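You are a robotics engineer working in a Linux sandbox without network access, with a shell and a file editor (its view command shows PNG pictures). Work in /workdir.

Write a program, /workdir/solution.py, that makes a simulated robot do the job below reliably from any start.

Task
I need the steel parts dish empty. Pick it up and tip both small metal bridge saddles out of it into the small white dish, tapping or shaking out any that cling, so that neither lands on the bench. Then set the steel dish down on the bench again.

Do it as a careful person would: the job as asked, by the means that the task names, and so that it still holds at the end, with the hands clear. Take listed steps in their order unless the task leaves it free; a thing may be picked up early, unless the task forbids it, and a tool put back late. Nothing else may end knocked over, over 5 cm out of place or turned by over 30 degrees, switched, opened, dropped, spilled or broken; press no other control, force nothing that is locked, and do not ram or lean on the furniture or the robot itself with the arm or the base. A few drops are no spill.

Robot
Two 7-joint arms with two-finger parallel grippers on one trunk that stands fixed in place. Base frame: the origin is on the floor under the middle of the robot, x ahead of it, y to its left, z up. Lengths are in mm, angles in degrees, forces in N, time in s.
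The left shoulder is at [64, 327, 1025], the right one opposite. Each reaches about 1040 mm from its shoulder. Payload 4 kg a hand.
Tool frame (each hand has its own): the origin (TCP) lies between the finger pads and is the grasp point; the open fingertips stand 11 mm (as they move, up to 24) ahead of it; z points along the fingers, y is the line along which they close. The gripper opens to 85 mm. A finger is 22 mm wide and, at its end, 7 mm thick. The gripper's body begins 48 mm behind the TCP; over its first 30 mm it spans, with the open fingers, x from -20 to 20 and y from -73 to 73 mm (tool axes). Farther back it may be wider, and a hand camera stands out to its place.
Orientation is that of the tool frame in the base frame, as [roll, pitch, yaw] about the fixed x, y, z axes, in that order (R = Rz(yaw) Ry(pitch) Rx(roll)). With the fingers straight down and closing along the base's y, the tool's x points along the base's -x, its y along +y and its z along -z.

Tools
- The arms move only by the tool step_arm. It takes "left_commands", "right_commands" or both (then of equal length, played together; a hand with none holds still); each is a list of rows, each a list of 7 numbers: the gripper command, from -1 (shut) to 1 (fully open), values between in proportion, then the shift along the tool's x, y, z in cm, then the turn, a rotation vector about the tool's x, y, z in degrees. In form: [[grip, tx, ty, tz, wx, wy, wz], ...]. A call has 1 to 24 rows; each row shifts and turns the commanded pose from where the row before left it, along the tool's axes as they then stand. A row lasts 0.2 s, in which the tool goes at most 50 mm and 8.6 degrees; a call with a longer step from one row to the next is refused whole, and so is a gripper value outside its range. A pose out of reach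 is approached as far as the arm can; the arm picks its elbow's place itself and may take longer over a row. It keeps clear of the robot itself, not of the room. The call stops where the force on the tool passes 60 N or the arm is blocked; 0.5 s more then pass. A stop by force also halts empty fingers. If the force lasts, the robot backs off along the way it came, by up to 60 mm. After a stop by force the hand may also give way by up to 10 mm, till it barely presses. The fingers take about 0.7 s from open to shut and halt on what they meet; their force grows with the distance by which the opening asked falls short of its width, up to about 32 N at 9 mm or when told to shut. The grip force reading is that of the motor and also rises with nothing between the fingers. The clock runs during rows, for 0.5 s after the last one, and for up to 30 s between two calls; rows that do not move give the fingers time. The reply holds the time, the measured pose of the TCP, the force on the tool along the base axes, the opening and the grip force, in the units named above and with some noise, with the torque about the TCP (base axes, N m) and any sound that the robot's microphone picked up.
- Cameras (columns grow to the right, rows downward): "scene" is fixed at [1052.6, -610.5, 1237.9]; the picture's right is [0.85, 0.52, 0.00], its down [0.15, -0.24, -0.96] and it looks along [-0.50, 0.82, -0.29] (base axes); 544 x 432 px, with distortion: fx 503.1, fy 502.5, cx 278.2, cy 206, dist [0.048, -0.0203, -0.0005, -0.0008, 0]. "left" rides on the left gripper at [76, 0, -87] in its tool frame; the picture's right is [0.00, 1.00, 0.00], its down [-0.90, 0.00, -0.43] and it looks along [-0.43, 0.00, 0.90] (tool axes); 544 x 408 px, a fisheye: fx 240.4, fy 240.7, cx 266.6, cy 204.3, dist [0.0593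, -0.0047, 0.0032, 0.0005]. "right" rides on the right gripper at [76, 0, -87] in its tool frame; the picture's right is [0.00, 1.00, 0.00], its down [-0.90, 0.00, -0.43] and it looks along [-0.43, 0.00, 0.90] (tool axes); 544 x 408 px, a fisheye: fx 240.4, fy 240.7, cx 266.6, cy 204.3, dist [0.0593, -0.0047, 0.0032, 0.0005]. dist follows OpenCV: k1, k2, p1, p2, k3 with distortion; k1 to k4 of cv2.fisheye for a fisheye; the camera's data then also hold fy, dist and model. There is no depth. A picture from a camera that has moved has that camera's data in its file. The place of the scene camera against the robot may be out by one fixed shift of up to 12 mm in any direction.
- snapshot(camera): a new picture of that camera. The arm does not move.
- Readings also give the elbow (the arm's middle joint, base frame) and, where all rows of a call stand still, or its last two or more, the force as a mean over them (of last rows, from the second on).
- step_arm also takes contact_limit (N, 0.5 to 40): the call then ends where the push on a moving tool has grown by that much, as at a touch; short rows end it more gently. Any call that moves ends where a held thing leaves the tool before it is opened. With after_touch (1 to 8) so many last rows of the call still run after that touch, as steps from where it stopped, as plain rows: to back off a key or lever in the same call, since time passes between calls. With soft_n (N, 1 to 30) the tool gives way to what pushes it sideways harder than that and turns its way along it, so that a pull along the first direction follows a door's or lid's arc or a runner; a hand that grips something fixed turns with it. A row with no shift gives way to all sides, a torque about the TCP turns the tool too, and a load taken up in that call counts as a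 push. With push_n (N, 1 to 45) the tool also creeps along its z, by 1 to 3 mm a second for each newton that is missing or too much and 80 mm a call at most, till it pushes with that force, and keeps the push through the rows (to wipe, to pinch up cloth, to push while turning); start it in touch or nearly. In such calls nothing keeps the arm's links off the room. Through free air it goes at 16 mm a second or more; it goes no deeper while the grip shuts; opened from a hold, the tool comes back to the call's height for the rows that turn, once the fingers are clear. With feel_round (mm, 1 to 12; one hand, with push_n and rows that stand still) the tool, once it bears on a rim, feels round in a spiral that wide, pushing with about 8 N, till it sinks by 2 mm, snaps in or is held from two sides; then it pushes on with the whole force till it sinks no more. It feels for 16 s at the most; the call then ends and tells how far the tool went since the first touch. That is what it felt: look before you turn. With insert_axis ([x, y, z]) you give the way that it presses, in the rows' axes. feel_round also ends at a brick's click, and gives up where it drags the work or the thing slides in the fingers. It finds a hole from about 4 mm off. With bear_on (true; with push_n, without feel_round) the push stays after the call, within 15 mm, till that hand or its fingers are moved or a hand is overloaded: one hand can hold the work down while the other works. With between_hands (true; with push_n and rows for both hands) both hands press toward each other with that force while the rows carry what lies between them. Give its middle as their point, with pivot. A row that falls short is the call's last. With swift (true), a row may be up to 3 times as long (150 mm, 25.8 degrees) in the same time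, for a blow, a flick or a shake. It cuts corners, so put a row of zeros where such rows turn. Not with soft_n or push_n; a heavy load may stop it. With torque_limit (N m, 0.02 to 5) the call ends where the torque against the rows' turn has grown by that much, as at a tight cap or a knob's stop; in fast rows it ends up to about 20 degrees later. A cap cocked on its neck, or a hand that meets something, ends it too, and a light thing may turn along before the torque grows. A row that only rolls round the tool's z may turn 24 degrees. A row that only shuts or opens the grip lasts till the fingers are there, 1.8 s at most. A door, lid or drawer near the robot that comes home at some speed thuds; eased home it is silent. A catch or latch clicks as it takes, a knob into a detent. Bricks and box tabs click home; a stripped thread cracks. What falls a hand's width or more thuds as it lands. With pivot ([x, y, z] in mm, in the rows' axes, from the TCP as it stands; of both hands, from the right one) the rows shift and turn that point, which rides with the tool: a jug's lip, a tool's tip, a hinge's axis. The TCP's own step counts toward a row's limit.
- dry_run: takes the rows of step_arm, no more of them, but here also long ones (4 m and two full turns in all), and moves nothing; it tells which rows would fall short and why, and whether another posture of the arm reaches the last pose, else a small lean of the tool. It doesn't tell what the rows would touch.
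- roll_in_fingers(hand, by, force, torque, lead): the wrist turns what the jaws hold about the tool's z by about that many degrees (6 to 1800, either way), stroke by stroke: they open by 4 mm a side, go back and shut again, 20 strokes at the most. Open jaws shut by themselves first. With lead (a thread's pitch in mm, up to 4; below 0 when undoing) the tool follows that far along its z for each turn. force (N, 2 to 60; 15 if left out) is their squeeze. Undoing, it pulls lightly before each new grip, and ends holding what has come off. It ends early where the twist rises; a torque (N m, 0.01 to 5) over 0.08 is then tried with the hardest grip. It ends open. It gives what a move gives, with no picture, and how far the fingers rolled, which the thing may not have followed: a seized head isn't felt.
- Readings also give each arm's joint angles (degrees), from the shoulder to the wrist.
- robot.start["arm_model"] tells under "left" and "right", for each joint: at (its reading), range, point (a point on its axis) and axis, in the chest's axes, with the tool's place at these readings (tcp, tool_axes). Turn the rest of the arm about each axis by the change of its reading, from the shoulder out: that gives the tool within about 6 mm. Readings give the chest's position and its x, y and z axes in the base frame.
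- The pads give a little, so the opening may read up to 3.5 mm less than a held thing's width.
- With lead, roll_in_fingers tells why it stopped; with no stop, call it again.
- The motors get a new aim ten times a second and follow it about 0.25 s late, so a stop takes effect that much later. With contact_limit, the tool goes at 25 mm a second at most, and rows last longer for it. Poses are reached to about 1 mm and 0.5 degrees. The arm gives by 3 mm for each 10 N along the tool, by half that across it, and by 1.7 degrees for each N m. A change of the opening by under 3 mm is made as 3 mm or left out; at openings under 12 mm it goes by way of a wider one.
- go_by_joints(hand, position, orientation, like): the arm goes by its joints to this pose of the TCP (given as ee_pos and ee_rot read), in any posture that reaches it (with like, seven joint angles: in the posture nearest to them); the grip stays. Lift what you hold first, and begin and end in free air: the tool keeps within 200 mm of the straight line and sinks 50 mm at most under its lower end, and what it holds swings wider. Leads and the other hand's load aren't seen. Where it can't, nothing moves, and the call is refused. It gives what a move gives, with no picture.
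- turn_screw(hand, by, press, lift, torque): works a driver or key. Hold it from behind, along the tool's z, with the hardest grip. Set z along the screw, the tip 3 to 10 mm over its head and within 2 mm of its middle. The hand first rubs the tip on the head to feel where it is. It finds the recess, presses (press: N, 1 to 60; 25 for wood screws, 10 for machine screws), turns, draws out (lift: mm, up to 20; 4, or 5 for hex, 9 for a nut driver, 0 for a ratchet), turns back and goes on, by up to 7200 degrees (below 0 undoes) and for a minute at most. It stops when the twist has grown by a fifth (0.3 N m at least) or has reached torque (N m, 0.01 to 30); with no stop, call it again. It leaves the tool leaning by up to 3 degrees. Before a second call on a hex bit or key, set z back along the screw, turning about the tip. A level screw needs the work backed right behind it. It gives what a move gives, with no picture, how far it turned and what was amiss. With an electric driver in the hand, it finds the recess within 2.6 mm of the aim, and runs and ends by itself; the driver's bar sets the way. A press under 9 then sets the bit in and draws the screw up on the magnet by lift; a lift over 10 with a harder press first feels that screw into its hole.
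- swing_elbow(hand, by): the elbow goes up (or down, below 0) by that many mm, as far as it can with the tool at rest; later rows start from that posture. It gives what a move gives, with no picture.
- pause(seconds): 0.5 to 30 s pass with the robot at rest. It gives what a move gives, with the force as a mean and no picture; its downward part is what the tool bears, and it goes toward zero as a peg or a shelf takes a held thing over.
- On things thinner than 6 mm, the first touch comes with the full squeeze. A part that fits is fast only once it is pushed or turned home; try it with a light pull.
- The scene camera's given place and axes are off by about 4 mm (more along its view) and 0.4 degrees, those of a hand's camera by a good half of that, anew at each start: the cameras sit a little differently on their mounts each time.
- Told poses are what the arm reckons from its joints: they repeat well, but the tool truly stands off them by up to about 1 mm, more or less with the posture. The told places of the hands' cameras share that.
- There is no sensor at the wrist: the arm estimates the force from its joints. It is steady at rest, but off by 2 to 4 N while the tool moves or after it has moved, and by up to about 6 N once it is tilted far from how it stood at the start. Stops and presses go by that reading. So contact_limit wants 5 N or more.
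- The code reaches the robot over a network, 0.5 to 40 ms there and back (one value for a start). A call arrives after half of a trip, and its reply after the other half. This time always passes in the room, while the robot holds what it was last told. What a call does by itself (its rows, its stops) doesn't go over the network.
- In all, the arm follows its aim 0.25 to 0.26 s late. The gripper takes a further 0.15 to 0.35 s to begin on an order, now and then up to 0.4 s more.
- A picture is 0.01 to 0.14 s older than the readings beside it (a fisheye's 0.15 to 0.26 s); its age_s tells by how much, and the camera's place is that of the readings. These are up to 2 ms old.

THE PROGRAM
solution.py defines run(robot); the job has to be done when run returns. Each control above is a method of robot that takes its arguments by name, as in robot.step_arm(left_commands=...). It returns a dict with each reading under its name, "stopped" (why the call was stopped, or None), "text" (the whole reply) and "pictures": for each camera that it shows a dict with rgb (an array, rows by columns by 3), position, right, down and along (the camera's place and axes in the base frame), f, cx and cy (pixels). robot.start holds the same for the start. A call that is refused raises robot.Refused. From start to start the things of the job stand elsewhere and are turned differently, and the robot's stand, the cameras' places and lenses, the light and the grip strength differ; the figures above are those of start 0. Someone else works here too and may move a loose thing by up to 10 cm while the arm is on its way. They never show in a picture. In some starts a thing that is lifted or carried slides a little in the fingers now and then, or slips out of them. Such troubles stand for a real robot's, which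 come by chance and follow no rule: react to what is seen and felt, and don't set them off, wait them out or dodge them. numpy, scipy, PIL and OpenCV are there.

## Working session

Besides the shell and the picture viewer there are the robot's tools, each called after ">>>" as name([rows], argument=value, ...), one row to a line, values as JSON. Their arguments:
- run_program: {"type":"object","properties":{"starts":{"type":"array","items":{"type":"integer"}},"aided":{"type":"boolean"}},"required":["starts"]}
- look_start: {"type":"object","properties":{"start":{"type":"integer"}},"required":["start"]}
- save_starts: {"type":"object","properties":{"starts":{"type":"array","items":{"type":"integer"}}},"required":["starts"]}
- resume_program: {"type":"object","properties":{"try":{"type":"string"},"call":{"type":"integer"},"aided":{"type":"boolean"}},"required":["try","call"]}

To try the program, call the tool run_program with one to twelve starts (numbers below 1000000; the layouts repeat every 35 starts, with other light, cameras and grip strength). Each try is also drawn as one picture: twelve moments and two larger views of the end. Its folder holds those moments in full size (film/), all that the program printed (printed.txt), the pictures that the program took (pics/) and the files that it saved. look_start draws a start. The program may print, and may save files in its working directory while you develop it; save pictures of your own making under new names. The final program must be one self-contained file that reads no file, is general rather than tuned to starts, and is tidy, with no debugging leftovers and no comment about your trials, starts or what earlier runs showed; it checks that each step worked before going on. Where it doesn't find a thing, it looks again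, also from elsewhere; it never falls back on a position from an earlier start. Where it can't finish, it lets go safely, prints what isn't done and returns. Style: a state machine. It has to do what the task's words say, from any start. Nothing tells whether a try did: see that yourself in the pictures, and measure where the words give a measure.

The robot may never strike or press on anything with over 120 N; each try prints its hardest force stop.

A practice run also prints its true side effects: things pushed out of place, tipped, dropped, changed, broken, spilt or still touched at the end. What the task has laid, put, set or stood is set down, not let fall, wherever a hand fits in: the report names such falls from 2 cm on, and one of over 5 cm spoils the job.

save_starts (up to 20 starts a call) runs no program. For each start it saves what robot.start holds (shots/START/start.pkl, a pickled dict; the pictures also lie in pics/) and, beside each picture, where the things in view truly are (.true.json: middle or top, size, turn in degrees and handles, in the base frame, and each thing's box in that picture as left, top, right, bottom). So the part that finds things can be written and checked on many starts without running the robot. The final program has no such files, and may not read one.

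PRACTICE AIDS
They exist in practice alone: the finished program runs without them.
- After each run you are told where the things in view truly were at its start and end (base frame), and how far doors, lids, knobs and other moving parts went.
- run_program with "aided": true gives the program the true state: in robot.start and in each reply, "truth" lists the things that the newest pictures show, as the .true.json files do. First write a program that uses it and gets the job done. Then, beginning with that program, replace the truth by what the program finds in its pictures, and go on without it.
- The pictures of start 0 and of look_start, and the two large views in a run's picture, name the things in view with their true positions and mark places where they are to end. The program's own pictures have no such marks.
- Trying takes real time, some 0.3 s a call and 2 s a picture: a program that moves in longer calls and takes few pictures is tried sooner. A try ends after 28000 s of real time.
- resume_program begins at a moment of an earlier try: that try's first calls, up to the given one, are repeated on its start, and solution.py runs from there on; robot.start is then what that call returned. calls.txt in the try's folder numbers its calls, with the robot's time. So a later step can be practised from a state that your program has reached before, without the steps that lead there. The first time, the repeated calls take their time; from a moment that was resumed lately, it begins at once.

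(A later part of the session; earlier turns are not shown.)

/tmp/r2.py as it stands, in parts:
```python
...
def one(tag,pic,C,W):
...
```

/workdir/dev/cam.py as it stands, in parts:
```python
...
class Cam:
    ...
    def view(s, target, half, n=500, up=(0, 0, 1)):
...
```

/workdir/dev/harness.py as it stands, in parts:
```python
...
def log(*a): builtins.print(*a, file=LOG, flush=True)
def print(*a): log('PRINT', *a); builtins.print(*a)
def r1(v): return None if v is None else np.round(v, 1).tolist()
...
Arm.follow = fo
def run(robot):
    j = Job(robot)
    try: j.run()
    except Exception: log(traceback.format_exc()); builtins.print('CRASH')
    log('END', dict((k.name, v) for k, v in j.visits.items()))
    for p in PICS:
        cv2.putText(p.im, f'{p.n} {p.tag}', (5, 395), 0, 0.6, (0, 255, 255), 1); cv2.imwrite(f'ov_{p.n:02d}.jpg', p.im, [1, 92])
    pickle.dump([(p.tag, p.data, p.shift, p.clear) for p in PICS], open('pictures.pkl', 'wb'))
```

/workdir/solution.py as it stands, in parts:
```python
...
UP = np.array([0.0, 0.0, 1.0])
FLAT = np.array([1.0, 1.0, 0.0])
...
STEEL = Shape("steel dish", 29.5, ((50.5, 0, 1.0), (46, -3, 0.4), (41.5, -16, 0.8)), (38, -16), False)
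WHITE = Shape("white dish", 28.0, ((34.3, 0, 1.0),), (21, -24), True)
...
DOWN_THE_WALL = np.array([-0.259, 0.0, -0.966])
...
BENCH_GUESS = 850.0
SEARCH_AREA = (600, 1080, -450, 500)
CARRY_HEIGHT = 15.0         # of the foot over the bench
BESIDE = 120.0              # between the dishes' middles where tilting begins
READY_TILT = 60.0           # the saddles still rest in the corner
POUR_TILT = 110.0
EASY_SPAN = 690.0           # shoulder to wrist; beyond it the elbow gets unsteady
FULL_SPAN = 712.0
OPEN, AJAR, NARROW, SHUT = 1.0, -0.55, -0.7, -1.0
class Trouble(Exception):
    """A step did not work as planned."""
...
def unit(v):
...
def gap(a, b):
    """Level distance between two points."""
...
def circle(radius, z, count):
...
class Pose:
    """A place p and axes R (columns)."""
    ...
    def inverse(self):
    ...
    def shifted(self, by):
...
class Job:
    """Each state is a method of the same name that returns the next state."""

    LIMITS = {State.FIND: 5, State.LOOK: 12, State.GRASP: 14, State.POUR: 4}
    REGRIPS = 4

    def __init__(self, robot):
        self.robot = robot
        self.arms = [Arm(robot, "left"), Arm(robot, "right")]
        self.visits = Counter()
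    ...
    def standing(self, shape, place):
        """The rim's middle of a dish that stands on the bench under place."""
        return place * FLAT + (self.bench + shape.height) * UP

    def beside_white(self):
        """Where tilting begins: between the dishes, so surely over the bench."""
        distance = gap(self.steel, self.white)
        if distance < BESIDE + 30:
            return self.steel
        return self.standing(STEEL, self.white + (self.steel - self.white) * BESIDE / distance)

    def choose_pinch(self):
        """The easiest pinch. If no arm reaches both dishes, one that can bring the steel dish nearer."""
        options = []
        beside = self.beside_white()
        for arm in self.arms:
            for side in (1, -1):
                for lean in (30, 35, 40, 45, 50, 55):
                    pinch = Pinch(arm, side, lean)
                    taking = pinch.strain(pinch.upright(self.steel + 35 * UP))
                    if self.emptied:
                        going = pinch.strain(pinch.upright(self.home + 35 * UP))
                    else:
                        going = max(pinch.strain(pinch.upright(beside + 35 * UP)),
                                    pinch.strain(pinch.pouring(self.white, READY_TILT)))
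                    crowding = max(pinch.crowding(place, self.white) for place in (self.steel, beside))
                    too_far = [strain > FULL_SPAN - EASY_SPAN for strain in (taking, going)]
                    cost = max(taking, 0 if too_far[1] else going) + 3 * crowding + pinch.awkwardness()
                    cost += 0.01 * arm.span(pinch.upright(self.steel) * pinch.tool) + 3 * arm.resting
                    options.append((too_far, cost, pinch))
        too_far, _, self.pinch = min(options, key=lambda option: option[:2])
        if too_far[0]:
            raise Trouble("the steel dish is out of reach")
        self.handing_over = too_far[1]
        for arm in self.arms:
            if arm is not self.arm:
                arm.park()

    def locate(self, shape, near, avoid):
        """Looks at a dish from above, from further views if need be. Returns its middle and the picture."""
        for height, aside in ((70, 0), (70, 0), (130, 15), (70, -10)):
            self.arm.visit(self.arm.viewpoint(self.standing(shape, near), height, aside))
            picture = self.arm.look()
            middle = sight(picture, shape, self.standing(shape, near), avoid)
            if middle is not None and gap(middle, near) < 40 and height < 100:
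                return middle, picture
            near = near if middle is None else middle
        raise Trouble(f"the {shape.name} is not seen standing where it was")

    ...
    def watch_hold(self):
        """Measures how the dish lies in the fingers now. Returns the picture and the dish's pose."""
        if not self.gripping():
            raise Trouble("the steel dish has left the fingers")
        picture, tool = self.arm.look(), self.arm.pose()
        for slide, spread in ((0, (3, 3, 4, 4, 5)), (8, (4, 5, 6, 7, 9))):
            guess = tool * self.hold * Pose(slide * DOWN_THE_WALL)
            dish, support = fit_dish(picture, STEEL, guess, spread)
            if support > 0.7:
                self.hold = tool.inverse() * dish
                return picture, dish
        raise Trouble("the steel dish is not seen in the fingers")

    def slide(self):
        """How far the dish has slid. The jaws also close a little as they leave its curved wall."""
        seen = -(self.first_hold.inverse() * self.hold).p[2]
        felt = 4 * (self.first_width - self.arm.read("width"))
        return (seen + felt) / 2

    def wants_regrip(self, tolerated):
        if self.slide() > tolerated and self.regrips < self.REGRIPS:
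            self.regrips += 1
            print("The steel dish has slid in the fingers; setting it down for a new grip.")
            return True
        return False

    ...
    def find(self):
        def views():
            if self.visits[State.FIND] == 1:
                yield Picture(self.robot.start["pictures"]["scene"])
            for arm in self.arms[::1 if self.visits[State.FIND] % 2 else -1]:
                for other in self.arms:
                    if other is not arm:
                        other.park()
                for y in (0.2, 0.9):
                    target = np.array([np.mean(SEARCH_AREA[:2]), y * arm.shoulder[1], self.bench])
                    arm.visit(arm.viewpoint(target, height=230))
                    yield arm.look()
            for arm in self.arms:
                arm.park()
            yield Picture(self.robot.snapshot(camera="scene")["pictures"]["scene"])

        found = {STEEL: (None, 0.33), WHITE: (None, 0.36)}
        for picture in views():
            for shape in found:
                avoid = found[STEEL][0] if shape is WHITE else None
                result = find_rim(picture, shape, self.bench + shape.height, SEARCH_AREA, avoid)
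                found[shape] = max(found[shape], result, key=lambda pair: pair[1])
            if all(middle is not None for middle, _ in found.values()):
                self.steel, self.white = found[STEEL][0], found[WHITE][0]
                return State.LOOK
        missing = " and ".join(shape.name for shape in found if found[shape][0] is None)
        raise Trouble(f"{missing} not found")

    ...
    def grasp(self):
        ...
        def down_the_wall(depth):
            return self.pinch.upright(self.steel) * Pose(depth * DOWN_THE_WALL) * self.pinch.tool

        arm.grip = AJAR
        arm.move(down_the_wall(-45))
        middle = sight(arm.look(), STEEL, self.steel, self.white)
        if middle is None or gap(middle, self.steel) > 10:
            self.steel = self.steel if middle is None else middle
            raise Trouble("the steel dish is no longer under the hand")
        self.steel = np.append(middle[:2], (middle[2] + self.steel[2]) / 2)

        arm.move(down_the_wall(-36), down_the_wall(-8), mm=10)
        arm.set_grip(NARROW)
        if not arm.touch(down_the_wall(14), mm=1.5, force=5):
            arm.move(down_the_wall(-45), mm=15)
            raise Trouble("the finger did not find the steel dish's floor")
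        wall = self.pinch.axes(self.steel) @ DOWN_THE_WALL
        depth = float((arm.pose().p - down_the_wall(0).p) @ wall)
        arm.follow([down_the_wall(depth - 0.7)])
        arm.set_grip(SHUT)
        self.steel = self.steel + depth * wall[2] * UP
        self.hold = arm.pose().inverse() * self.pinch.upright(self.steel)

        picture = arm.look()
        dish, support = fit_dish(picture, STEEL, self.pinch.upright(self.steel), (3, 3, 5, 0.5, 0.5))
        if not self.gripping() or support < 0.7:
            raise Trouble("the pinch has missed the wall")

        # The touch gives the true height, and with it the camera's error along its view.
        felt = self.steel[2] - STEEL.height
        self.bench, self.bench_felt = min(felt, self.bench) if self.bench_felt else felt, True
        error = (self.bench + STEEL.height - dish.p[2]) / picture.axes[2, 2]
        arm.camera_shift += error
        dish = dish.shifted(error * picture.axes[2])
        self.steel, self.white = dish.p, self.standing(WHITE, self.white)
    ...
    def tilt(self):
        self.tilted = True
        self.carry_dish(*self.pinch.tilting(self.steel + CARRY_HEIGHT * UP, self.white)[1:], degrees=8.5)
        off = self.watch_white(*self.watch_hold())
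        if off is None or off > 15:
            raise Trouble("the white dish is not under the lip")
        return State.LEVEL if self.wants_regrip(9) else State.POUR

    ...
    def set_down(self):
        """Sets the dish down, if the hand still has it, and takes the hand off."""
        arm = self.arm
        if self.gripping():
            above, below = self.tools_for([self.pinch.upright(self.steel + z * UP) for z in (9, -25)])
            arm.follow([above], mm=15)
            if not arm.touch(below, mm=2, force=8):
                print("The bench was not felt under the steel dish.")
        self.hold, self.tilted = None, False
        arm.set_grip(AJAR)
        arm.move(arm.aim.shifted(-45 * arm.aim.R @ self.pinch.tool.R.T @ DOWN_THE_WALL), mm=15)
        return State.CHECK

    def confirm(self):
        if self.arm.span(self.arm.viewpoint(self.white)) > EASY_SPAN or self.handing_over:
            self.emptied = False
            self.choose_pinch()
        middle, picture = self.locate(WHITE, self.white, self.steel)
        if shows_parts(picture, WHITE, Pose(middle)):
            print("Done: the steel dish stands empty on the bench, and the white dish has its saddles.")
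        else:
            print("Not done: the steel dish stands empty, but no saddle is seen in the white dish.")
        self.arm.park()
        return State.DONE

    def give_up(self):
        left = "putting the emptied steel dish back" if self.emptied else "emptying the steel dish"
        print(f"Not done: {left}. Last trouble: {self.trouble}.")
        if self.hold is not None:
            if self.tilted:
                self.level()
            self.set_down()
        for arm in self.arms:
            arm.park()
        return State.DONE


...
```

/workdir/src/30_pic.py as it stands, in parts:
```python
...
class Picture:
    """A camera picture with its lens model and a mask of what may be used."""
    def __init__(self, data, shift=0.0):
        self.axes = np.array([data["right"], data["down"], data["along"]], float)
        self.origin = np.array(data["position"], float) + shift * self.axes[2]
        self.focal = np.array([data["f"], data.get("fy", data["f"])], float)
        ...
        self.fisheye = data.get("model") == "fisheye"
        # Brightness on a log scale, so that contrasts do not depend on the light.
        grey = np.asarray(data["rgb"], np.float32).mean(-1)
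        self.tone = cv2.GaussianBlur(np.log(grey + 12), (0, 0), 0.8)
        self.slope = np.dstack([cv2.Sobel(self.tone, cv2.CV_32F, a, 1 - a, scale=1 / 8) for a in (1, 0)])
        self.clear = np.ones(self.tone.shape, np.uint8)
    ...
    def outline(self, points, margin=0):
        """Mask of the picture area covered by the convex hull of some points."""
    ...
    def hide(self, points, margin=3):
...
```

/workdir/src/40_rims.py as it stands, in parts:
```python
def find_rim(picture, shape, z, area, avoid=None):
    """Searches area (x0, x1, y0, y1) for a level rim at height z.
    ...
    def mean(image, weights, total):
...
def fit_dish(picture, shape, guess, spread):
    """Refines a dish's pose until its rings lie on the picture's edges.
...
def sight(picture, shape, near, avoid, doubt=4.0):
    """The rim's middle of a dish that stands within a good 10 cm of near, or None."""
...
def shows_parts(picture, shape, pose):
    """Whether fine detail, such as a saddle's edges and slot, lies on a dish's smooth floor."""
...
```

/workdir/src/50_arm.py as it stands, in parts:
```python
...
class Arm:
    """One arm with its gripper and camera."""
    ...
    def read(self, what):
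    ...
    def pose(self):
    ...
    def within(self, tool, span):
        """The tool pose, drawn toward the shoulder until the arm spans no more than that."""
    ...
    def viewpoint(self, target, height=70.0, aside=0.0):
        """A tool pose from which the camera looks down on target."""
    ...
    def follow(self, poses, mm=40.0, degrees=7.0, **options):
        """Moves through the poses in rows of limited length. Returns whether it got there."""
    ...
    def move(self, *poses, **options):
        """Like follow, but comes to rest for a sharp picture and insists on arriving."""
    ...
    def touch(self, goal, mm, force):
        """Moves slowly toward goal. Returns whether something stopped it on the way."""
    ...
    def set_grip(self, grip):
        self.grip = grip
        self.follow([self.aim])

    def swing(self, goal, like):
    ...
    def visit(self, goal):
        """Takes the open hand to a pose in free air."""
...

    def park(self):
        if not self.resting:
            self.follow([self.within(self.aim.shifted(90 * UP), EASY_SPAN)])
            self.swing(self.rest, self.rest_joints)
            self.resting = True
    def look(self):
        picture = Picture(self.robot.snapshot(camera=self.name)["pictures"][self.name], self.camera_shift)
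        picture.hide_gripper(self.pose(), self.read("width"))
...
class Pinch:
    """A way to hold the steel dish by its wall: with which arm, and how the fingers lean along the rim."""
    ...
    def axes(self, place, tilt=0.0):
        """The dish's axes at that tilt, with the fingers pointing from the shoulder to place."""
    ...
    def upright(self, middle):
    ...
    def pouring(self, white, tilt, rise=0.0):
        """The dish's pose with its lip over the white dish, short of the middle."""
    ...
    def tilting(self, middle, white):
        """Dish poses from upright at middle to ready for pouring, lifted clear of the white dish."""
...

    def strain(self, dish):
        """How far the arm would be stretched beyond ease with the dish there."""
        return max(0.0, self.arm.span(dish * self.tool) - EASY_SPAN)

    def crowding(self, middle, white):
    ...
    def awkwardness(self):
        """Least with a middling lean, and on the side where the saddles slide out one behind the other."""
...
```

View /tmp/m1.png

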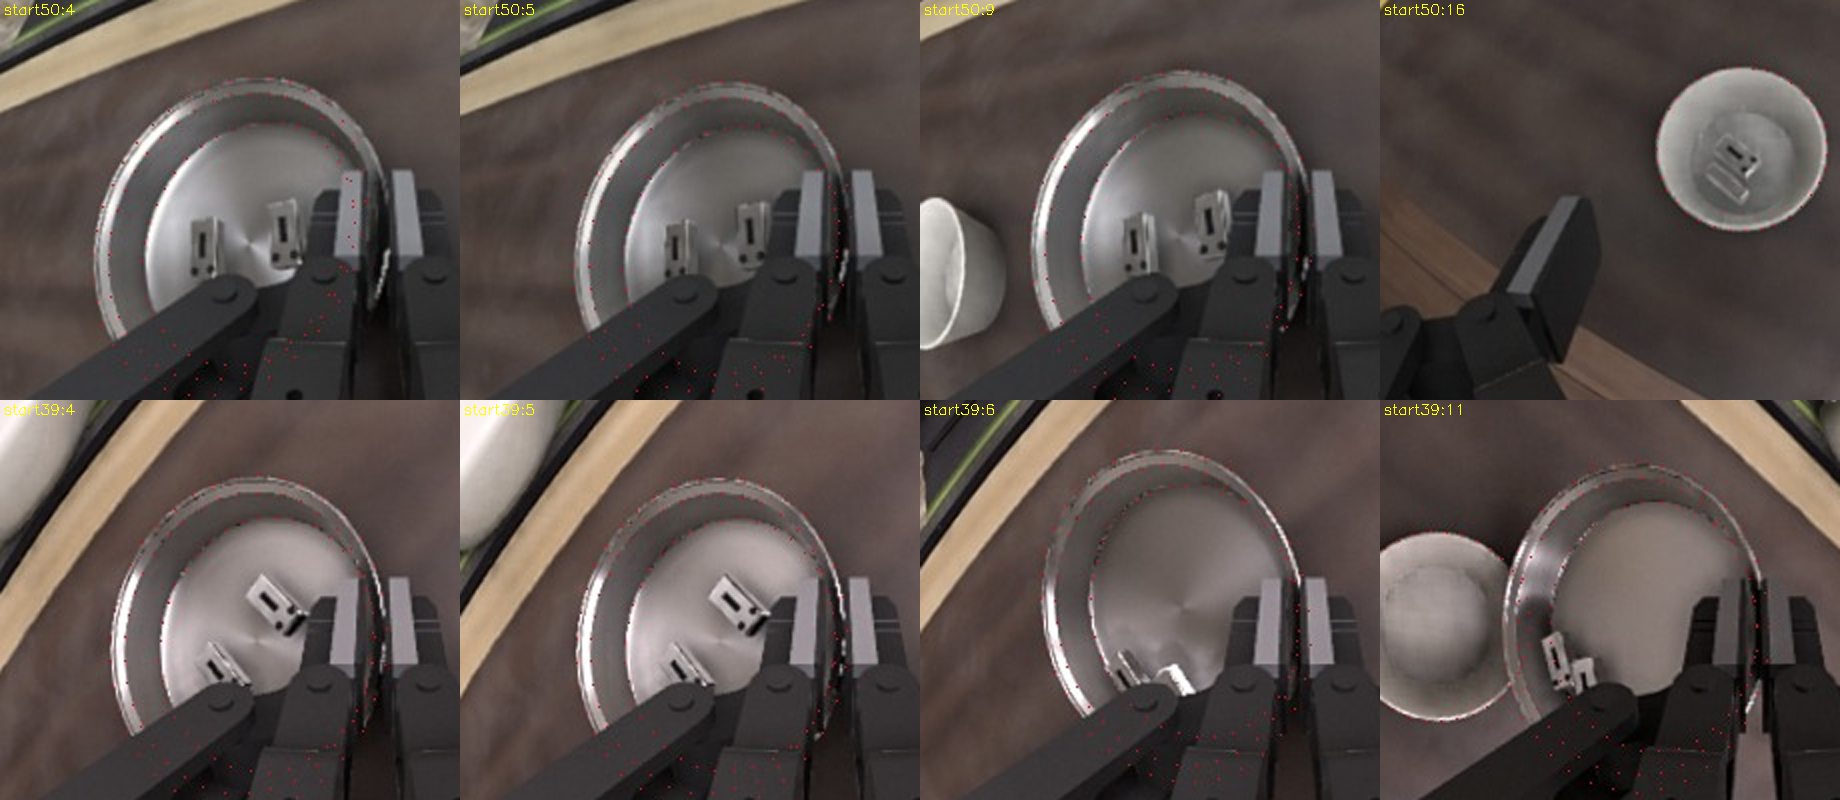

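```bash
cd /workdir && python3 - <<'EOF'
s=open('src/50_arm.py').read()
s=s.replace('''        self.grip = grip
        self.follow([self.aim])
''','''        """Sets the fingers and lets them come to rest."""
        self.grip = grip
        self.follow([self.aim] * 3)
''')
s=s.replace('''    def park(self):
        if not self.resting:
            self.follow([self.within(self.aim.shifted(90 * UP), EASY_SPAN)])
''','''    def withdraw(self):
        if not self.resting:
            self.follow([self.within(self.aim.shifted(90 * UP), EASY_SPAN)])

    def park(self):
        if not self.resting:
            self.withdraw()
''')
s=s.replace('''        """How far the arm would be stretched beyond ease with the dish there."""
        return max(0.0, self.arm.span(dish * self.tool) - EASY_SPAN)
''','''        """How far the arm must span to have the dish there."""
        return self.arm.span(dish * self.tool)

    def span_over(self, middle):
        return self.span(self.upright(middle + 35 * UP))

    def span_to_pour(self, white):
        return self.span(self.pouring(white, READY_TILT))
''').replace("def strain(self, dish)","def span(self, dish)")
open('src/50_arm.py','w').write(s)
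s=open('src/40_rims.py').read()
s+='''

def shows_strays(picture, dishes):
    """Whether a small, light grey thing lies on the bench round the first of dishes: (shape, middle) pairs."""
    shape, middle = dishes[0]
    bench = picture.outline(middle + circle(80, -shape.height, 36)) & picture.clear
    for shape, middle in dishes:
        body = np.vstack([circle(shape.radius, 0, 36), circle(0.8 * shape.radius, -shape.height, 36)])
        bench &= 1 - picture.outline(middle + body, margin=5)
    lighter = cv2.morphologyEx(picture.tone, cv2.MORPH_TOPHAT, np.ones((21, 21), np.uint8)) > 0.3
    stats = cv2.connectedComponentsWithStats((lighter & picture.grey).astype(np.uint8) & bench)[2][1:]
    return any(area > 50 and max(width, height) < 36 for _, _, width, height, area in stats)
'''
open('src/40_rims.py','w').write(s)
s=open('src/30_pic.py').read()
s=s.replace('''        grey = np.asarray(data["rgb"], np.float32).mean(-1)
        self.tone = cv2.GaussianBlur(np.log(grey + 12), (0, 0), 0.8)
''','''        rgb = np.asarray(data["rgb"], np.float32)
        self.tone = cv2.GaussianBlur(np.log(rgb.mean(-1) + 12), (0, 0), 0.8)
        self.grey = rgb.min(-1) > 0.78 * rgb.max(-1)
''')
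open('src/30_pic.py','w').write(s)
EOF
cat > src/60_job.py <<'EOF'


# ---------------------------------------------------------------- the job

class State(Enum):
    FIND = auto()           # both dishes, roughly
    LOOK = auto()           # choose the arm and look at the white dish from near
    CHECK = auto()          # look into the steel dish as it stands on the bench
    GRASP = auto()
    CARRY = auto()          # one leg: toward the white dish or, once empty, back
    TILT = auto()
    POUR = auto()
    SHAKE = auto()
    LEVEL = auto()
    SET_DOWN = auto()
    CONFIRM = auto()        # look into the white dish and round it
    GIVE_UP = auto()
    DONE = auto()


class Job:
    """Each state is a method of the same name that returns the next state."""

    LIMITS = {State.FIND: 5, State.LOOK: 16, State.GRASP: 14, State.POUR: 4}
    REGRIPS = 5

    def __init__(self, robot):
        self.robot = robot
        self.arms = [Arm(robot, "left"), Arm(robot, "right")]
        self.visits = Counter()
        self.bench, self.bench_felt = BENCH_GUESS, False
        self.steel = self.white = None      # the rims' middles, as they stand on the bench
        self.home = None                    # where the steel dish goes back to
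        self.pinch = None
        self.hold = None                    # the held dish in the tool frame
        self.first_hold = self.first_width = None
        self.tilted = self.emptied = self.handing_over = False
        self.regrips = 0
        self.trouble = "the saddles stay in the steel dish"

    @property
    def arm(self):
        return self.pinch.arm

    def run(self):
        state = State.FIND
        while state is not State.DONE:
            self.visits[state] += 1
            if self.visits[state] > self.LIMITS.get(state, 80):
                state = State.GIVE_UP
            try:
                state = getattr(self, state.name.lower())()
            except (Trouble, self.robot.Refused) as trouble:
                self.trouble = str(trouble)
                print(f"Trouble in {state.name}: {trouble}")
                state = self.after_trouble(state)

    def after_trouble(self, state):
        if state is State.GIVE_UP:
            return State.DONE
        if self.hold is not None:
            return State.LEVEL if self.tilted and self.gripping() else State.SET_DOWN
        return State.LOOK if state in (State.GRASP, State.SET_DOWN) else State.FIND

    # ------------------------------------------------------------ planning

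    def standing(self, shape, place):
        """The rim's middle of a dish that stands on the bench under place."""
        return place * FLAT + (self.bench + shape.height) * UP

    def beside_white(self):
        """Where tilting begins: between the dishes, so surely over the bench."""
        distance = gap(self.steel, self.white)
        if distance < BESIDE + 30:
            return self.steel
        return self.standing(STEEL, self.white + (self.steel - self.white) * BESIDE / distance)

    def choose_pinch(self):
        """The easiest pinch. If no arm reaches both dishes, one that can bring the steel dish nearer."""
        goal = self.home if self.emptied else self.beside_white()

        def rank(pinch):
            taking, going = pinch.span_over(self.steel), pinch.span_over(goal)
            if not self.emptied:
                going = max(going, pinch.span_to_pour(self.white))
            span = taking if going > FULL_SPAN else max(taking, going)
            crowding = max(pinch.crowding(place, self.white) for place in (self.steel, goal))
            cost = max(span - EASY_SPAN, 0) + 0.01 * span + 3 * crowding + pinch.awkwardness()
            return taking > FULL_SPAN, going > FULL_SPAN, cost + 3 * pinch.arm.resting

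        arms = [self.arm] if self.emptied else self.arms
        self.pinch = min((Pinch(arm, side, lean) for arm in arms for side in (1, -1)
                          for lean in range(30, 60, 5)), key=rank)
        out_of_reach, self.handing_over, _ = rank(self.pinch)
        if out_of_reach:
            raise Trouble("the steel dish is out of reach")
        self.make_way(self.arm)

    def make_way(self, arm):
        for other in self.arms:
            if other is not arm:
                other.park()

    # ------------------------------------------------------------ looking

    def overviews(self):
        """Sets of pictures of the bench: the scene camera's at first, then those of each hand."""
        if self.visits[State.FIND] == 1:
            yield [Picture(self.robot.start["pictures"]["scene"])]
        for arm in self.arms if self.visits[State.FIND] % 2 else self.arms[::-1]:
            self.make_way(arm)
            pictures = []
            for share in (0.0, 0.7):
                target = np.array([np.mean(SEARCH_AREA[:2]), share * arm.shoulder[1], self.bench])
                arm.visit(arm.viewpoint(target, height=230))
                pictures.append(arm.look())
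            yield pictures

    def locate(self, shape, near, avoid):
        """Looks at a dish from above, from further views if need be. Returns its middle and the picture."""
        for height, aside in ((70, 0), (70, 0), (130, 15), (70, -10)):
            self.arm.visit(self.arm.viewpoint(self.standing(shape, near), height, aside))
            picture = self.arm.look()
            middle = sight(picture, shape, self.standing(shape, near), avoid)
            if middle is not None:
                if gap(middle, near) < 40 and height < 100:
                    return middle, picture
                near = middle
        raise Trouble(f"the {shape.name} is not seen standing where it was")

    def watch_hold(self):
        """Measures how the dish lies in the fingers now. Returns the picture and the dish's pose."""
        if not self.gripping():
            raise Trouble("the steel dish has left the fingers")
        picture, tool = self.arm.look(), self.arm.pose()
        fits = []
        for slide, spread in ((0, (3, 3, 4, 4, 5)), (6, (4, 5, 6, 10, 9))):
            fits.append(fit_dish(picture, STEEL, tool * self.hold * Pose(slide * DOWN_THE_WALL), spread))
            if fits[-1][1] > 0.88:
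                break
        dish, support = max(fits, key=lambda fit: fit[1])
        if support < 0.65:
            raise Trouble("the steel dish is not seen in the fingers")
        self.hold = tool.inverse() * dish
        return picture, dish

    def watch_white(self, picture, dish):
        """Finds the white dish anew, past the held one. Returns whether it is seen."""
        picture.hide(dish.place(np.vstack([circle(STEEL.radius, 0, 36), circle(32, -STEEL.height, 18)])))
        middle = sight(picture, WHITE, self.white, None, doubt=1.0)
        if middle is not None:
            self.white = self.standing(WHITE, middle)
        return middle is not None

    # ------------------------------------------------------------ holding

    def gripping(self):
        return 1.2 < self.arm.read("width") < 9

    def slide(self):
        """How far the dish has slid. The jaws also close a little as they leave its curved wall."""
        change = self.first_hold.inverse() * self.hold
        seen = max(-change.p[2], 0.5 * change.tilt())
        felt = 4 * (self.first_width - self.arm.read("width"))
        return (seen + felt) / 2

    def wants_regrip(self, tolerated):
        if self.slide() <= tolerated or self.regrips >= self.REGRIPS:
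            return False
        self.regrips += 1
        print("The steel dish has slid in the fingers; setting it down for a new grip.")
        return True

    def tool_for(self, dish):
        return dish * self.hold.inverse()

    def move_dish(self, dishes, **options):
        self.arm.move(*map(self.tool_for, dishes), **options)

    def swing_dish(self, dishes):
        """Moves the dish along a path that may bend inward where the arm is too short for it."""
        self.arm.move(*(self.arm.within(self.tool_for(dish), FULL_SPAN) for dish in dishes), degrees=8.5)

    def feel_for_floor(self):
        """Lowers the fingers astride the wall until the inner one touches the floor."""
        def down_the_wall(depth):
            return self.pinch.upright(self.steel) * Pose(depth * DOWN_THE_WALL) * self.pinch.tool

        arm = self.arm
        arm.grip = AJAR
        arm.move(down_the_wall(-45))
        middle = sight(arm.look(), STEEL, self.steel, self.white)
        if middle is None or gap(middle, self.steel) > 10:
            self.steel = self.steel if middle is None else middle
            raise Trouble("the steel dish is no longer under the hand")
        self.steel = np.append(middle[:2], (middle[2] + self.steel[2]) / 2)

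        try:
            arm.move(down_the_wall(-36), down_the_wall(-8), mm=10)
            arm.set_grip(NARROW)
            if not arm.touch(down_the_wall(14), mm=1.5, force=5):
                raise Trouble("the finger did not find the steel dish's floor")
        except Trouble:
            self.let_go()
            raise
        wall = self.pinch.axes(self.steel) @ DOWN_THE_WALL
        depth = float((arm.pose().p - down_the_wall(0).p) @ wall)
        arm.follow([down_the_wall(depth - 0.7)])
        self.steel = self.steel + depth * wall[2] * UP

    def let_go(self):
        self.hold, self.tilted = None, False
        self.arm.set_grip(AJAR)
        self.arm.move(self.arm.aim.shifted(-45 * self.pinch.axes(self.steel) @ DOWN_THE_WALL), mm=15)

    # ------------------------------------------------------------ states

    def find(self):
        found = {STEEL: (None, 0.33), WHITE: (None, 0.36)}
        for pictures in self.overviews():
            for shape in found:
                avoid = found[STEEL][0] if shape is WHITE else None
                rims = [find_rim(picture, shape, self.bench + shape.height, SEARCH_AREA, avoid)
                        for picture in pictures]
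                found[shape] = max(found[shape], *rims, key=lambda rim: rim[1])
            missing = [shape.name for shape in found if found[shape][0] is None]
            if not missing:
                self.steel, self.white = found[STEEL][0], found[WHITE][0]
                return State.LOOK
        raise Trouble(" and ".join(missing) + " not found")

    def look(self):
        self.choose_pinch()
        if not self.handing_over:
            self.white = self.standing(WHITE, self.locate(WHITE, self.white, self.steel)[0])
        return State.CHECK

    def check(self):
        self.steel, picture = self.locate(STEEL, self.steel, self.white)
        self.emptied = self.visits[State.POUR] > 0 and not shows_parts(picture, STEEL, Pose(self.steel))
        if self.emptied and (self.home is None or gap(self.steel, self.home) < 25
                             or self.visits[State.GRASP] >= self.LIMITS[State.GRASP]):
            return State.CONFIRM
        arm = self.arm
        self.choose_pinch()
        return State.GRASP if self.arm is arm else State.LOOK

    def grasp(self):
        arm = self.arm
        self.feel_for_floor()
        expected = self.pinch.upright(self.steel)
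        self.hold = arm.pose().inverse() * expected
        arm.set_grip(SHUT)
        picture = arm.look()
        dish, support = fit_dish(picture, STEEL, expected, (3, 3, 5, 1, 1))
        if not self.gripping() or support < 0.7:
            raise Trouble("the pinch has missed the wall")

        # The touch gives the true height, and with it the camera's error along its view.
        felt = self.steel[2] - STEEL.height
        self.bench, self.bench_felt = min(felt, self.bench) if self.bench_felt else felt, True
        error = (self.bench + STEEL.height - dish.p[2]) / picture.axes[2, 2]
        arm.camera_shift += error
        dish = dish.shifted(error * picture.axes[2])

        self.steel, self.white = dish.p, self.standing(WHITE, self.white)
        self.home = self.steel if self.home is None else self.home
        self.hold = self.first_hold = arm.pose().inverse() * dish
        self.first_width = arm.read("width")
        self.move_dish([self.pinch.upright(self.steel + CARRY_HEIGHT * UP)], mm=8)
        return State.CARRY

    def carry(self):
        self.watch_white(*self.watch_hold())
        goal = self.home if self.emptied else self.beside_white()
        distance = gap(goal, self.steel)
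        arrived = distance < 3
        if (arrived and self.emptied) or self.wants_regrip(7 if self.emptied else 4):
            return State.SET_DOWN
        if arrived and self.pinch.span_to_pour(self.white) < FULL_SPAN:
            return State.TILT

        room = min(100, gap(self.steel, self.white) - 1)
        leg = []
        for share in np.linspace(0, 1, 6)[1:] / max(1, math.ceil(distance / 150)):
            place = self.steel + share * (goal - self.steel) * FLAT
            dish = self.pinch.upright(place + CARRY_HEIGHT * UP)
            if arrived or self.pinch.span(dish) > FULL_SPAN or gap(place, self.white) < room:
                break
            leg.append(dish)
        if not leg:
            # This is as far as this pinch can bring it: the dish will not be brought back from here.
            self.home = None
            return State.SET_DOWN
        self.move_dish(leg)
        self.steel = self.standing(STEEL, leg[-1].p)
        return State.CARRY

    def tilt(self):
        self.tilted = True
        self.swing_dish(self.pinch.tilting(self.steel + CARRY_HEIGHT * UP, self.white)[1:])
        aimed_at = self.white
        if not self.watch_white(*self.watch_hold()) or gap(self.white, aimed_at) > 15:
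            raise Trouble("the white dish is not under the lip")
        return State.LEVEL if self.wants_regrip(9) else State.POUR

    def pour(self):
        tilts = [65, 70, *range(74, 98, 3), 100, 105, POUR_TILT]
        self.move_dish([self.pinch.pouring(self.white, tilt) for tilt in tilts])
        picture, dish = self.watch_hold()
        # If an earlier pour left one in, it may cling where the fingers hide it.
        if shows_parts(picture, STEEL, dish) or self.visits[State.POUR] > 1:
            return State.SHAKE
        self.emptied = True
        return State.LEVEL

    def shake(self):
        for stroke in (15, 25, 40):
            low, high = (self.pinch.pouring(self.white, POUR_TILT + 5, rise) for rise in (3, 3 + stroke))
            self.move_dish([low] + [high, high, low, low] * 3, mm=150, swift=True)
            picture, dish = self.watch_hold()
            self.emptied = not shows_parts(picture, STEEL, dish)
            if self.emptied or self.slide() > 9:
                break
        return State.LEVEL

    def level(self):
        self.tilted = False
        if gap(self.steel, self.white) < 95:
            self.steel = self.standing(STEEL, self.white + BESIDE * unit((self.steel - self.white) * FLAT))
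        path = self.pinch.tilting(self.steel + CARRY_HEIGHT * UP, self.white)
        path += [self.pinch.pouring(self.white, tilt) for tilt in np.arange(READY_TILT + 7, POUR_TILT, 7.5)]
        tilt = (self.arm.pose() * self.hold).tilt()
        self.swing_dish([dish for dish in reversed(path) if dish.tilt() < tilt + 3])
        return State.CARRY if self.emptied and self.home is not None else State.SET_DOWN

    def set_down(self):
        """Sets the dish down, if the hand still has it, and takes the hand off."""
        if self.gripping():
            above, below = (self.tool_for(self.pinch.upright(self.steel + z * UP)) for z in (9, -25))
            self.arm.follow([above], mm=15)
            if not self.arm.touch(below, mm=2, force=8):
                print("The bench was not felt under the steel dish.")
        self.let_go()
        return State.CHECK if self.emptied else State.LOOK

    def confirm(self):
        middle, picture = self.locate(WHITE, self.white, self.steel)
        if shows_strays(picture, [(WHITE, middle), (STEEL, self.steel)]):
            print("Not done: the steel dish stands empty, but a saddle seems to lie on the bench.")
        elif not shows_parts(picture, WHITE, Pose(middle)):
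            print("Not done: the steel dish stands empty, but no saddle is seen in the white dish.")
        else:
            print("Done: the saddles are in the white dish and the steel dish stands empty on the bench.")
        self.arm.withdraw()
        return State.DONE

    def give_up(self):
        left = "checking that both dishes stand as they should" if self.emptied else "emptying the steel dish"
        print(f"Not done: {left} ({self.trouble}).")
        if self.hold is not None:
            if self.tilted and self.gripping():
                self.level()
            self.set_down()
        for arm in self.arms:
            arm.withdraw()
        return State.DONE


def run(robot):
    Job(robot).run()
EOF
python3 - <<'EOF'
s=open('dev/harness.py').read()
s=s.replace("def run(robot):\n    j = Job(robot)\n",'''class Spy:
    def __init__(s, r): s.r = r; s.truth = None
    def __getattr__(s, n): return getattr(s.r, n)
    def snapshot(s, **k):
        r = s.r.snapshot(**k); TRUTH[:] = r.get('truth', []); return r
TRUTH = []
def T(n): return [np.array(t['centre']) for t in TRUTH if t['name'] == n]
_wh2 = Job.watch_hold
def wh2(s):
    p, d = _wh2(s)
    if T('steel parts dish'):
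        c = T('steel parts dish')[0]
        log('   TRUE err', r1((d.place([0, 0, -14.5]) - c) @ d.R), 'tilt', round(d.tilt()), [t['tilt'] for t in TRUTH if t['name'] == 'steel parts dish'], 'saddles', [np.round((x - c) @ d.R).tolist() for x in T('bridge saddle') if np.linalg.norm(x - c) < 45])
    return p, d
Job.watch_hold = wh2
_ww = Job.watch_white
def ww(s, *a):
    r = _ww(s, *a)
    if T('small oil dish'): log('   TRUE white err', r, r1((s.white - T('small oil dish')[0] - 14 * UP)))
    return r
Job.watch_white = ww
_cf = Job.confirm
def cf(s):
    r = _cf(s)
    if T('small oil dish'):
        A = s.pinch.axes(s.white, 90); log('   TRUE landed (out, side, up)', [np.round(((x - T('small oil dish')[0]) @ A)[::-1]).tolist() for x in T('bridge saddle')])
    return r
Job.confirm = cf
def run(robot):
    j = Job(Spy(robot))
''')
open('dev/harness.py','w').write(s)
EOF
cat > dev/sum.sh <<'EOF'
#!/bin/bash
# short summary of harness logs
for d in "$@"; do echo "== $d $(grep -m1 pinch $d/log.txt) $(grep -h END $d/log.txt | tr -d "' {}:" | sed 's/FIND1,//; s/CONFIRM1//')"; 
grep -h '^   hold' $d/log.txt | awk '{printf "%s ", $NF}'; echo
awk '/^TILT/{f=1} /^(POUR|LEVEL)/{f=0} f&&/TRUE/' $d/log.txt | tr -d '\n' | sed 's/   TRUE//g; s/\.0//g'; grep -h landed $d/log.txt | sed 's/.*up)/ landed/; s/\.0//g'; grep -h 'TEXT\|Traceback\|Error' $d/log.txt | cut -c1-200; done
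EOF
chmod +x dev/sum.sh; cat src/*.py dev/harness.py > solution.py && python3 -c "import solution" && rm -f log.txt
```

```text
(no output)
```

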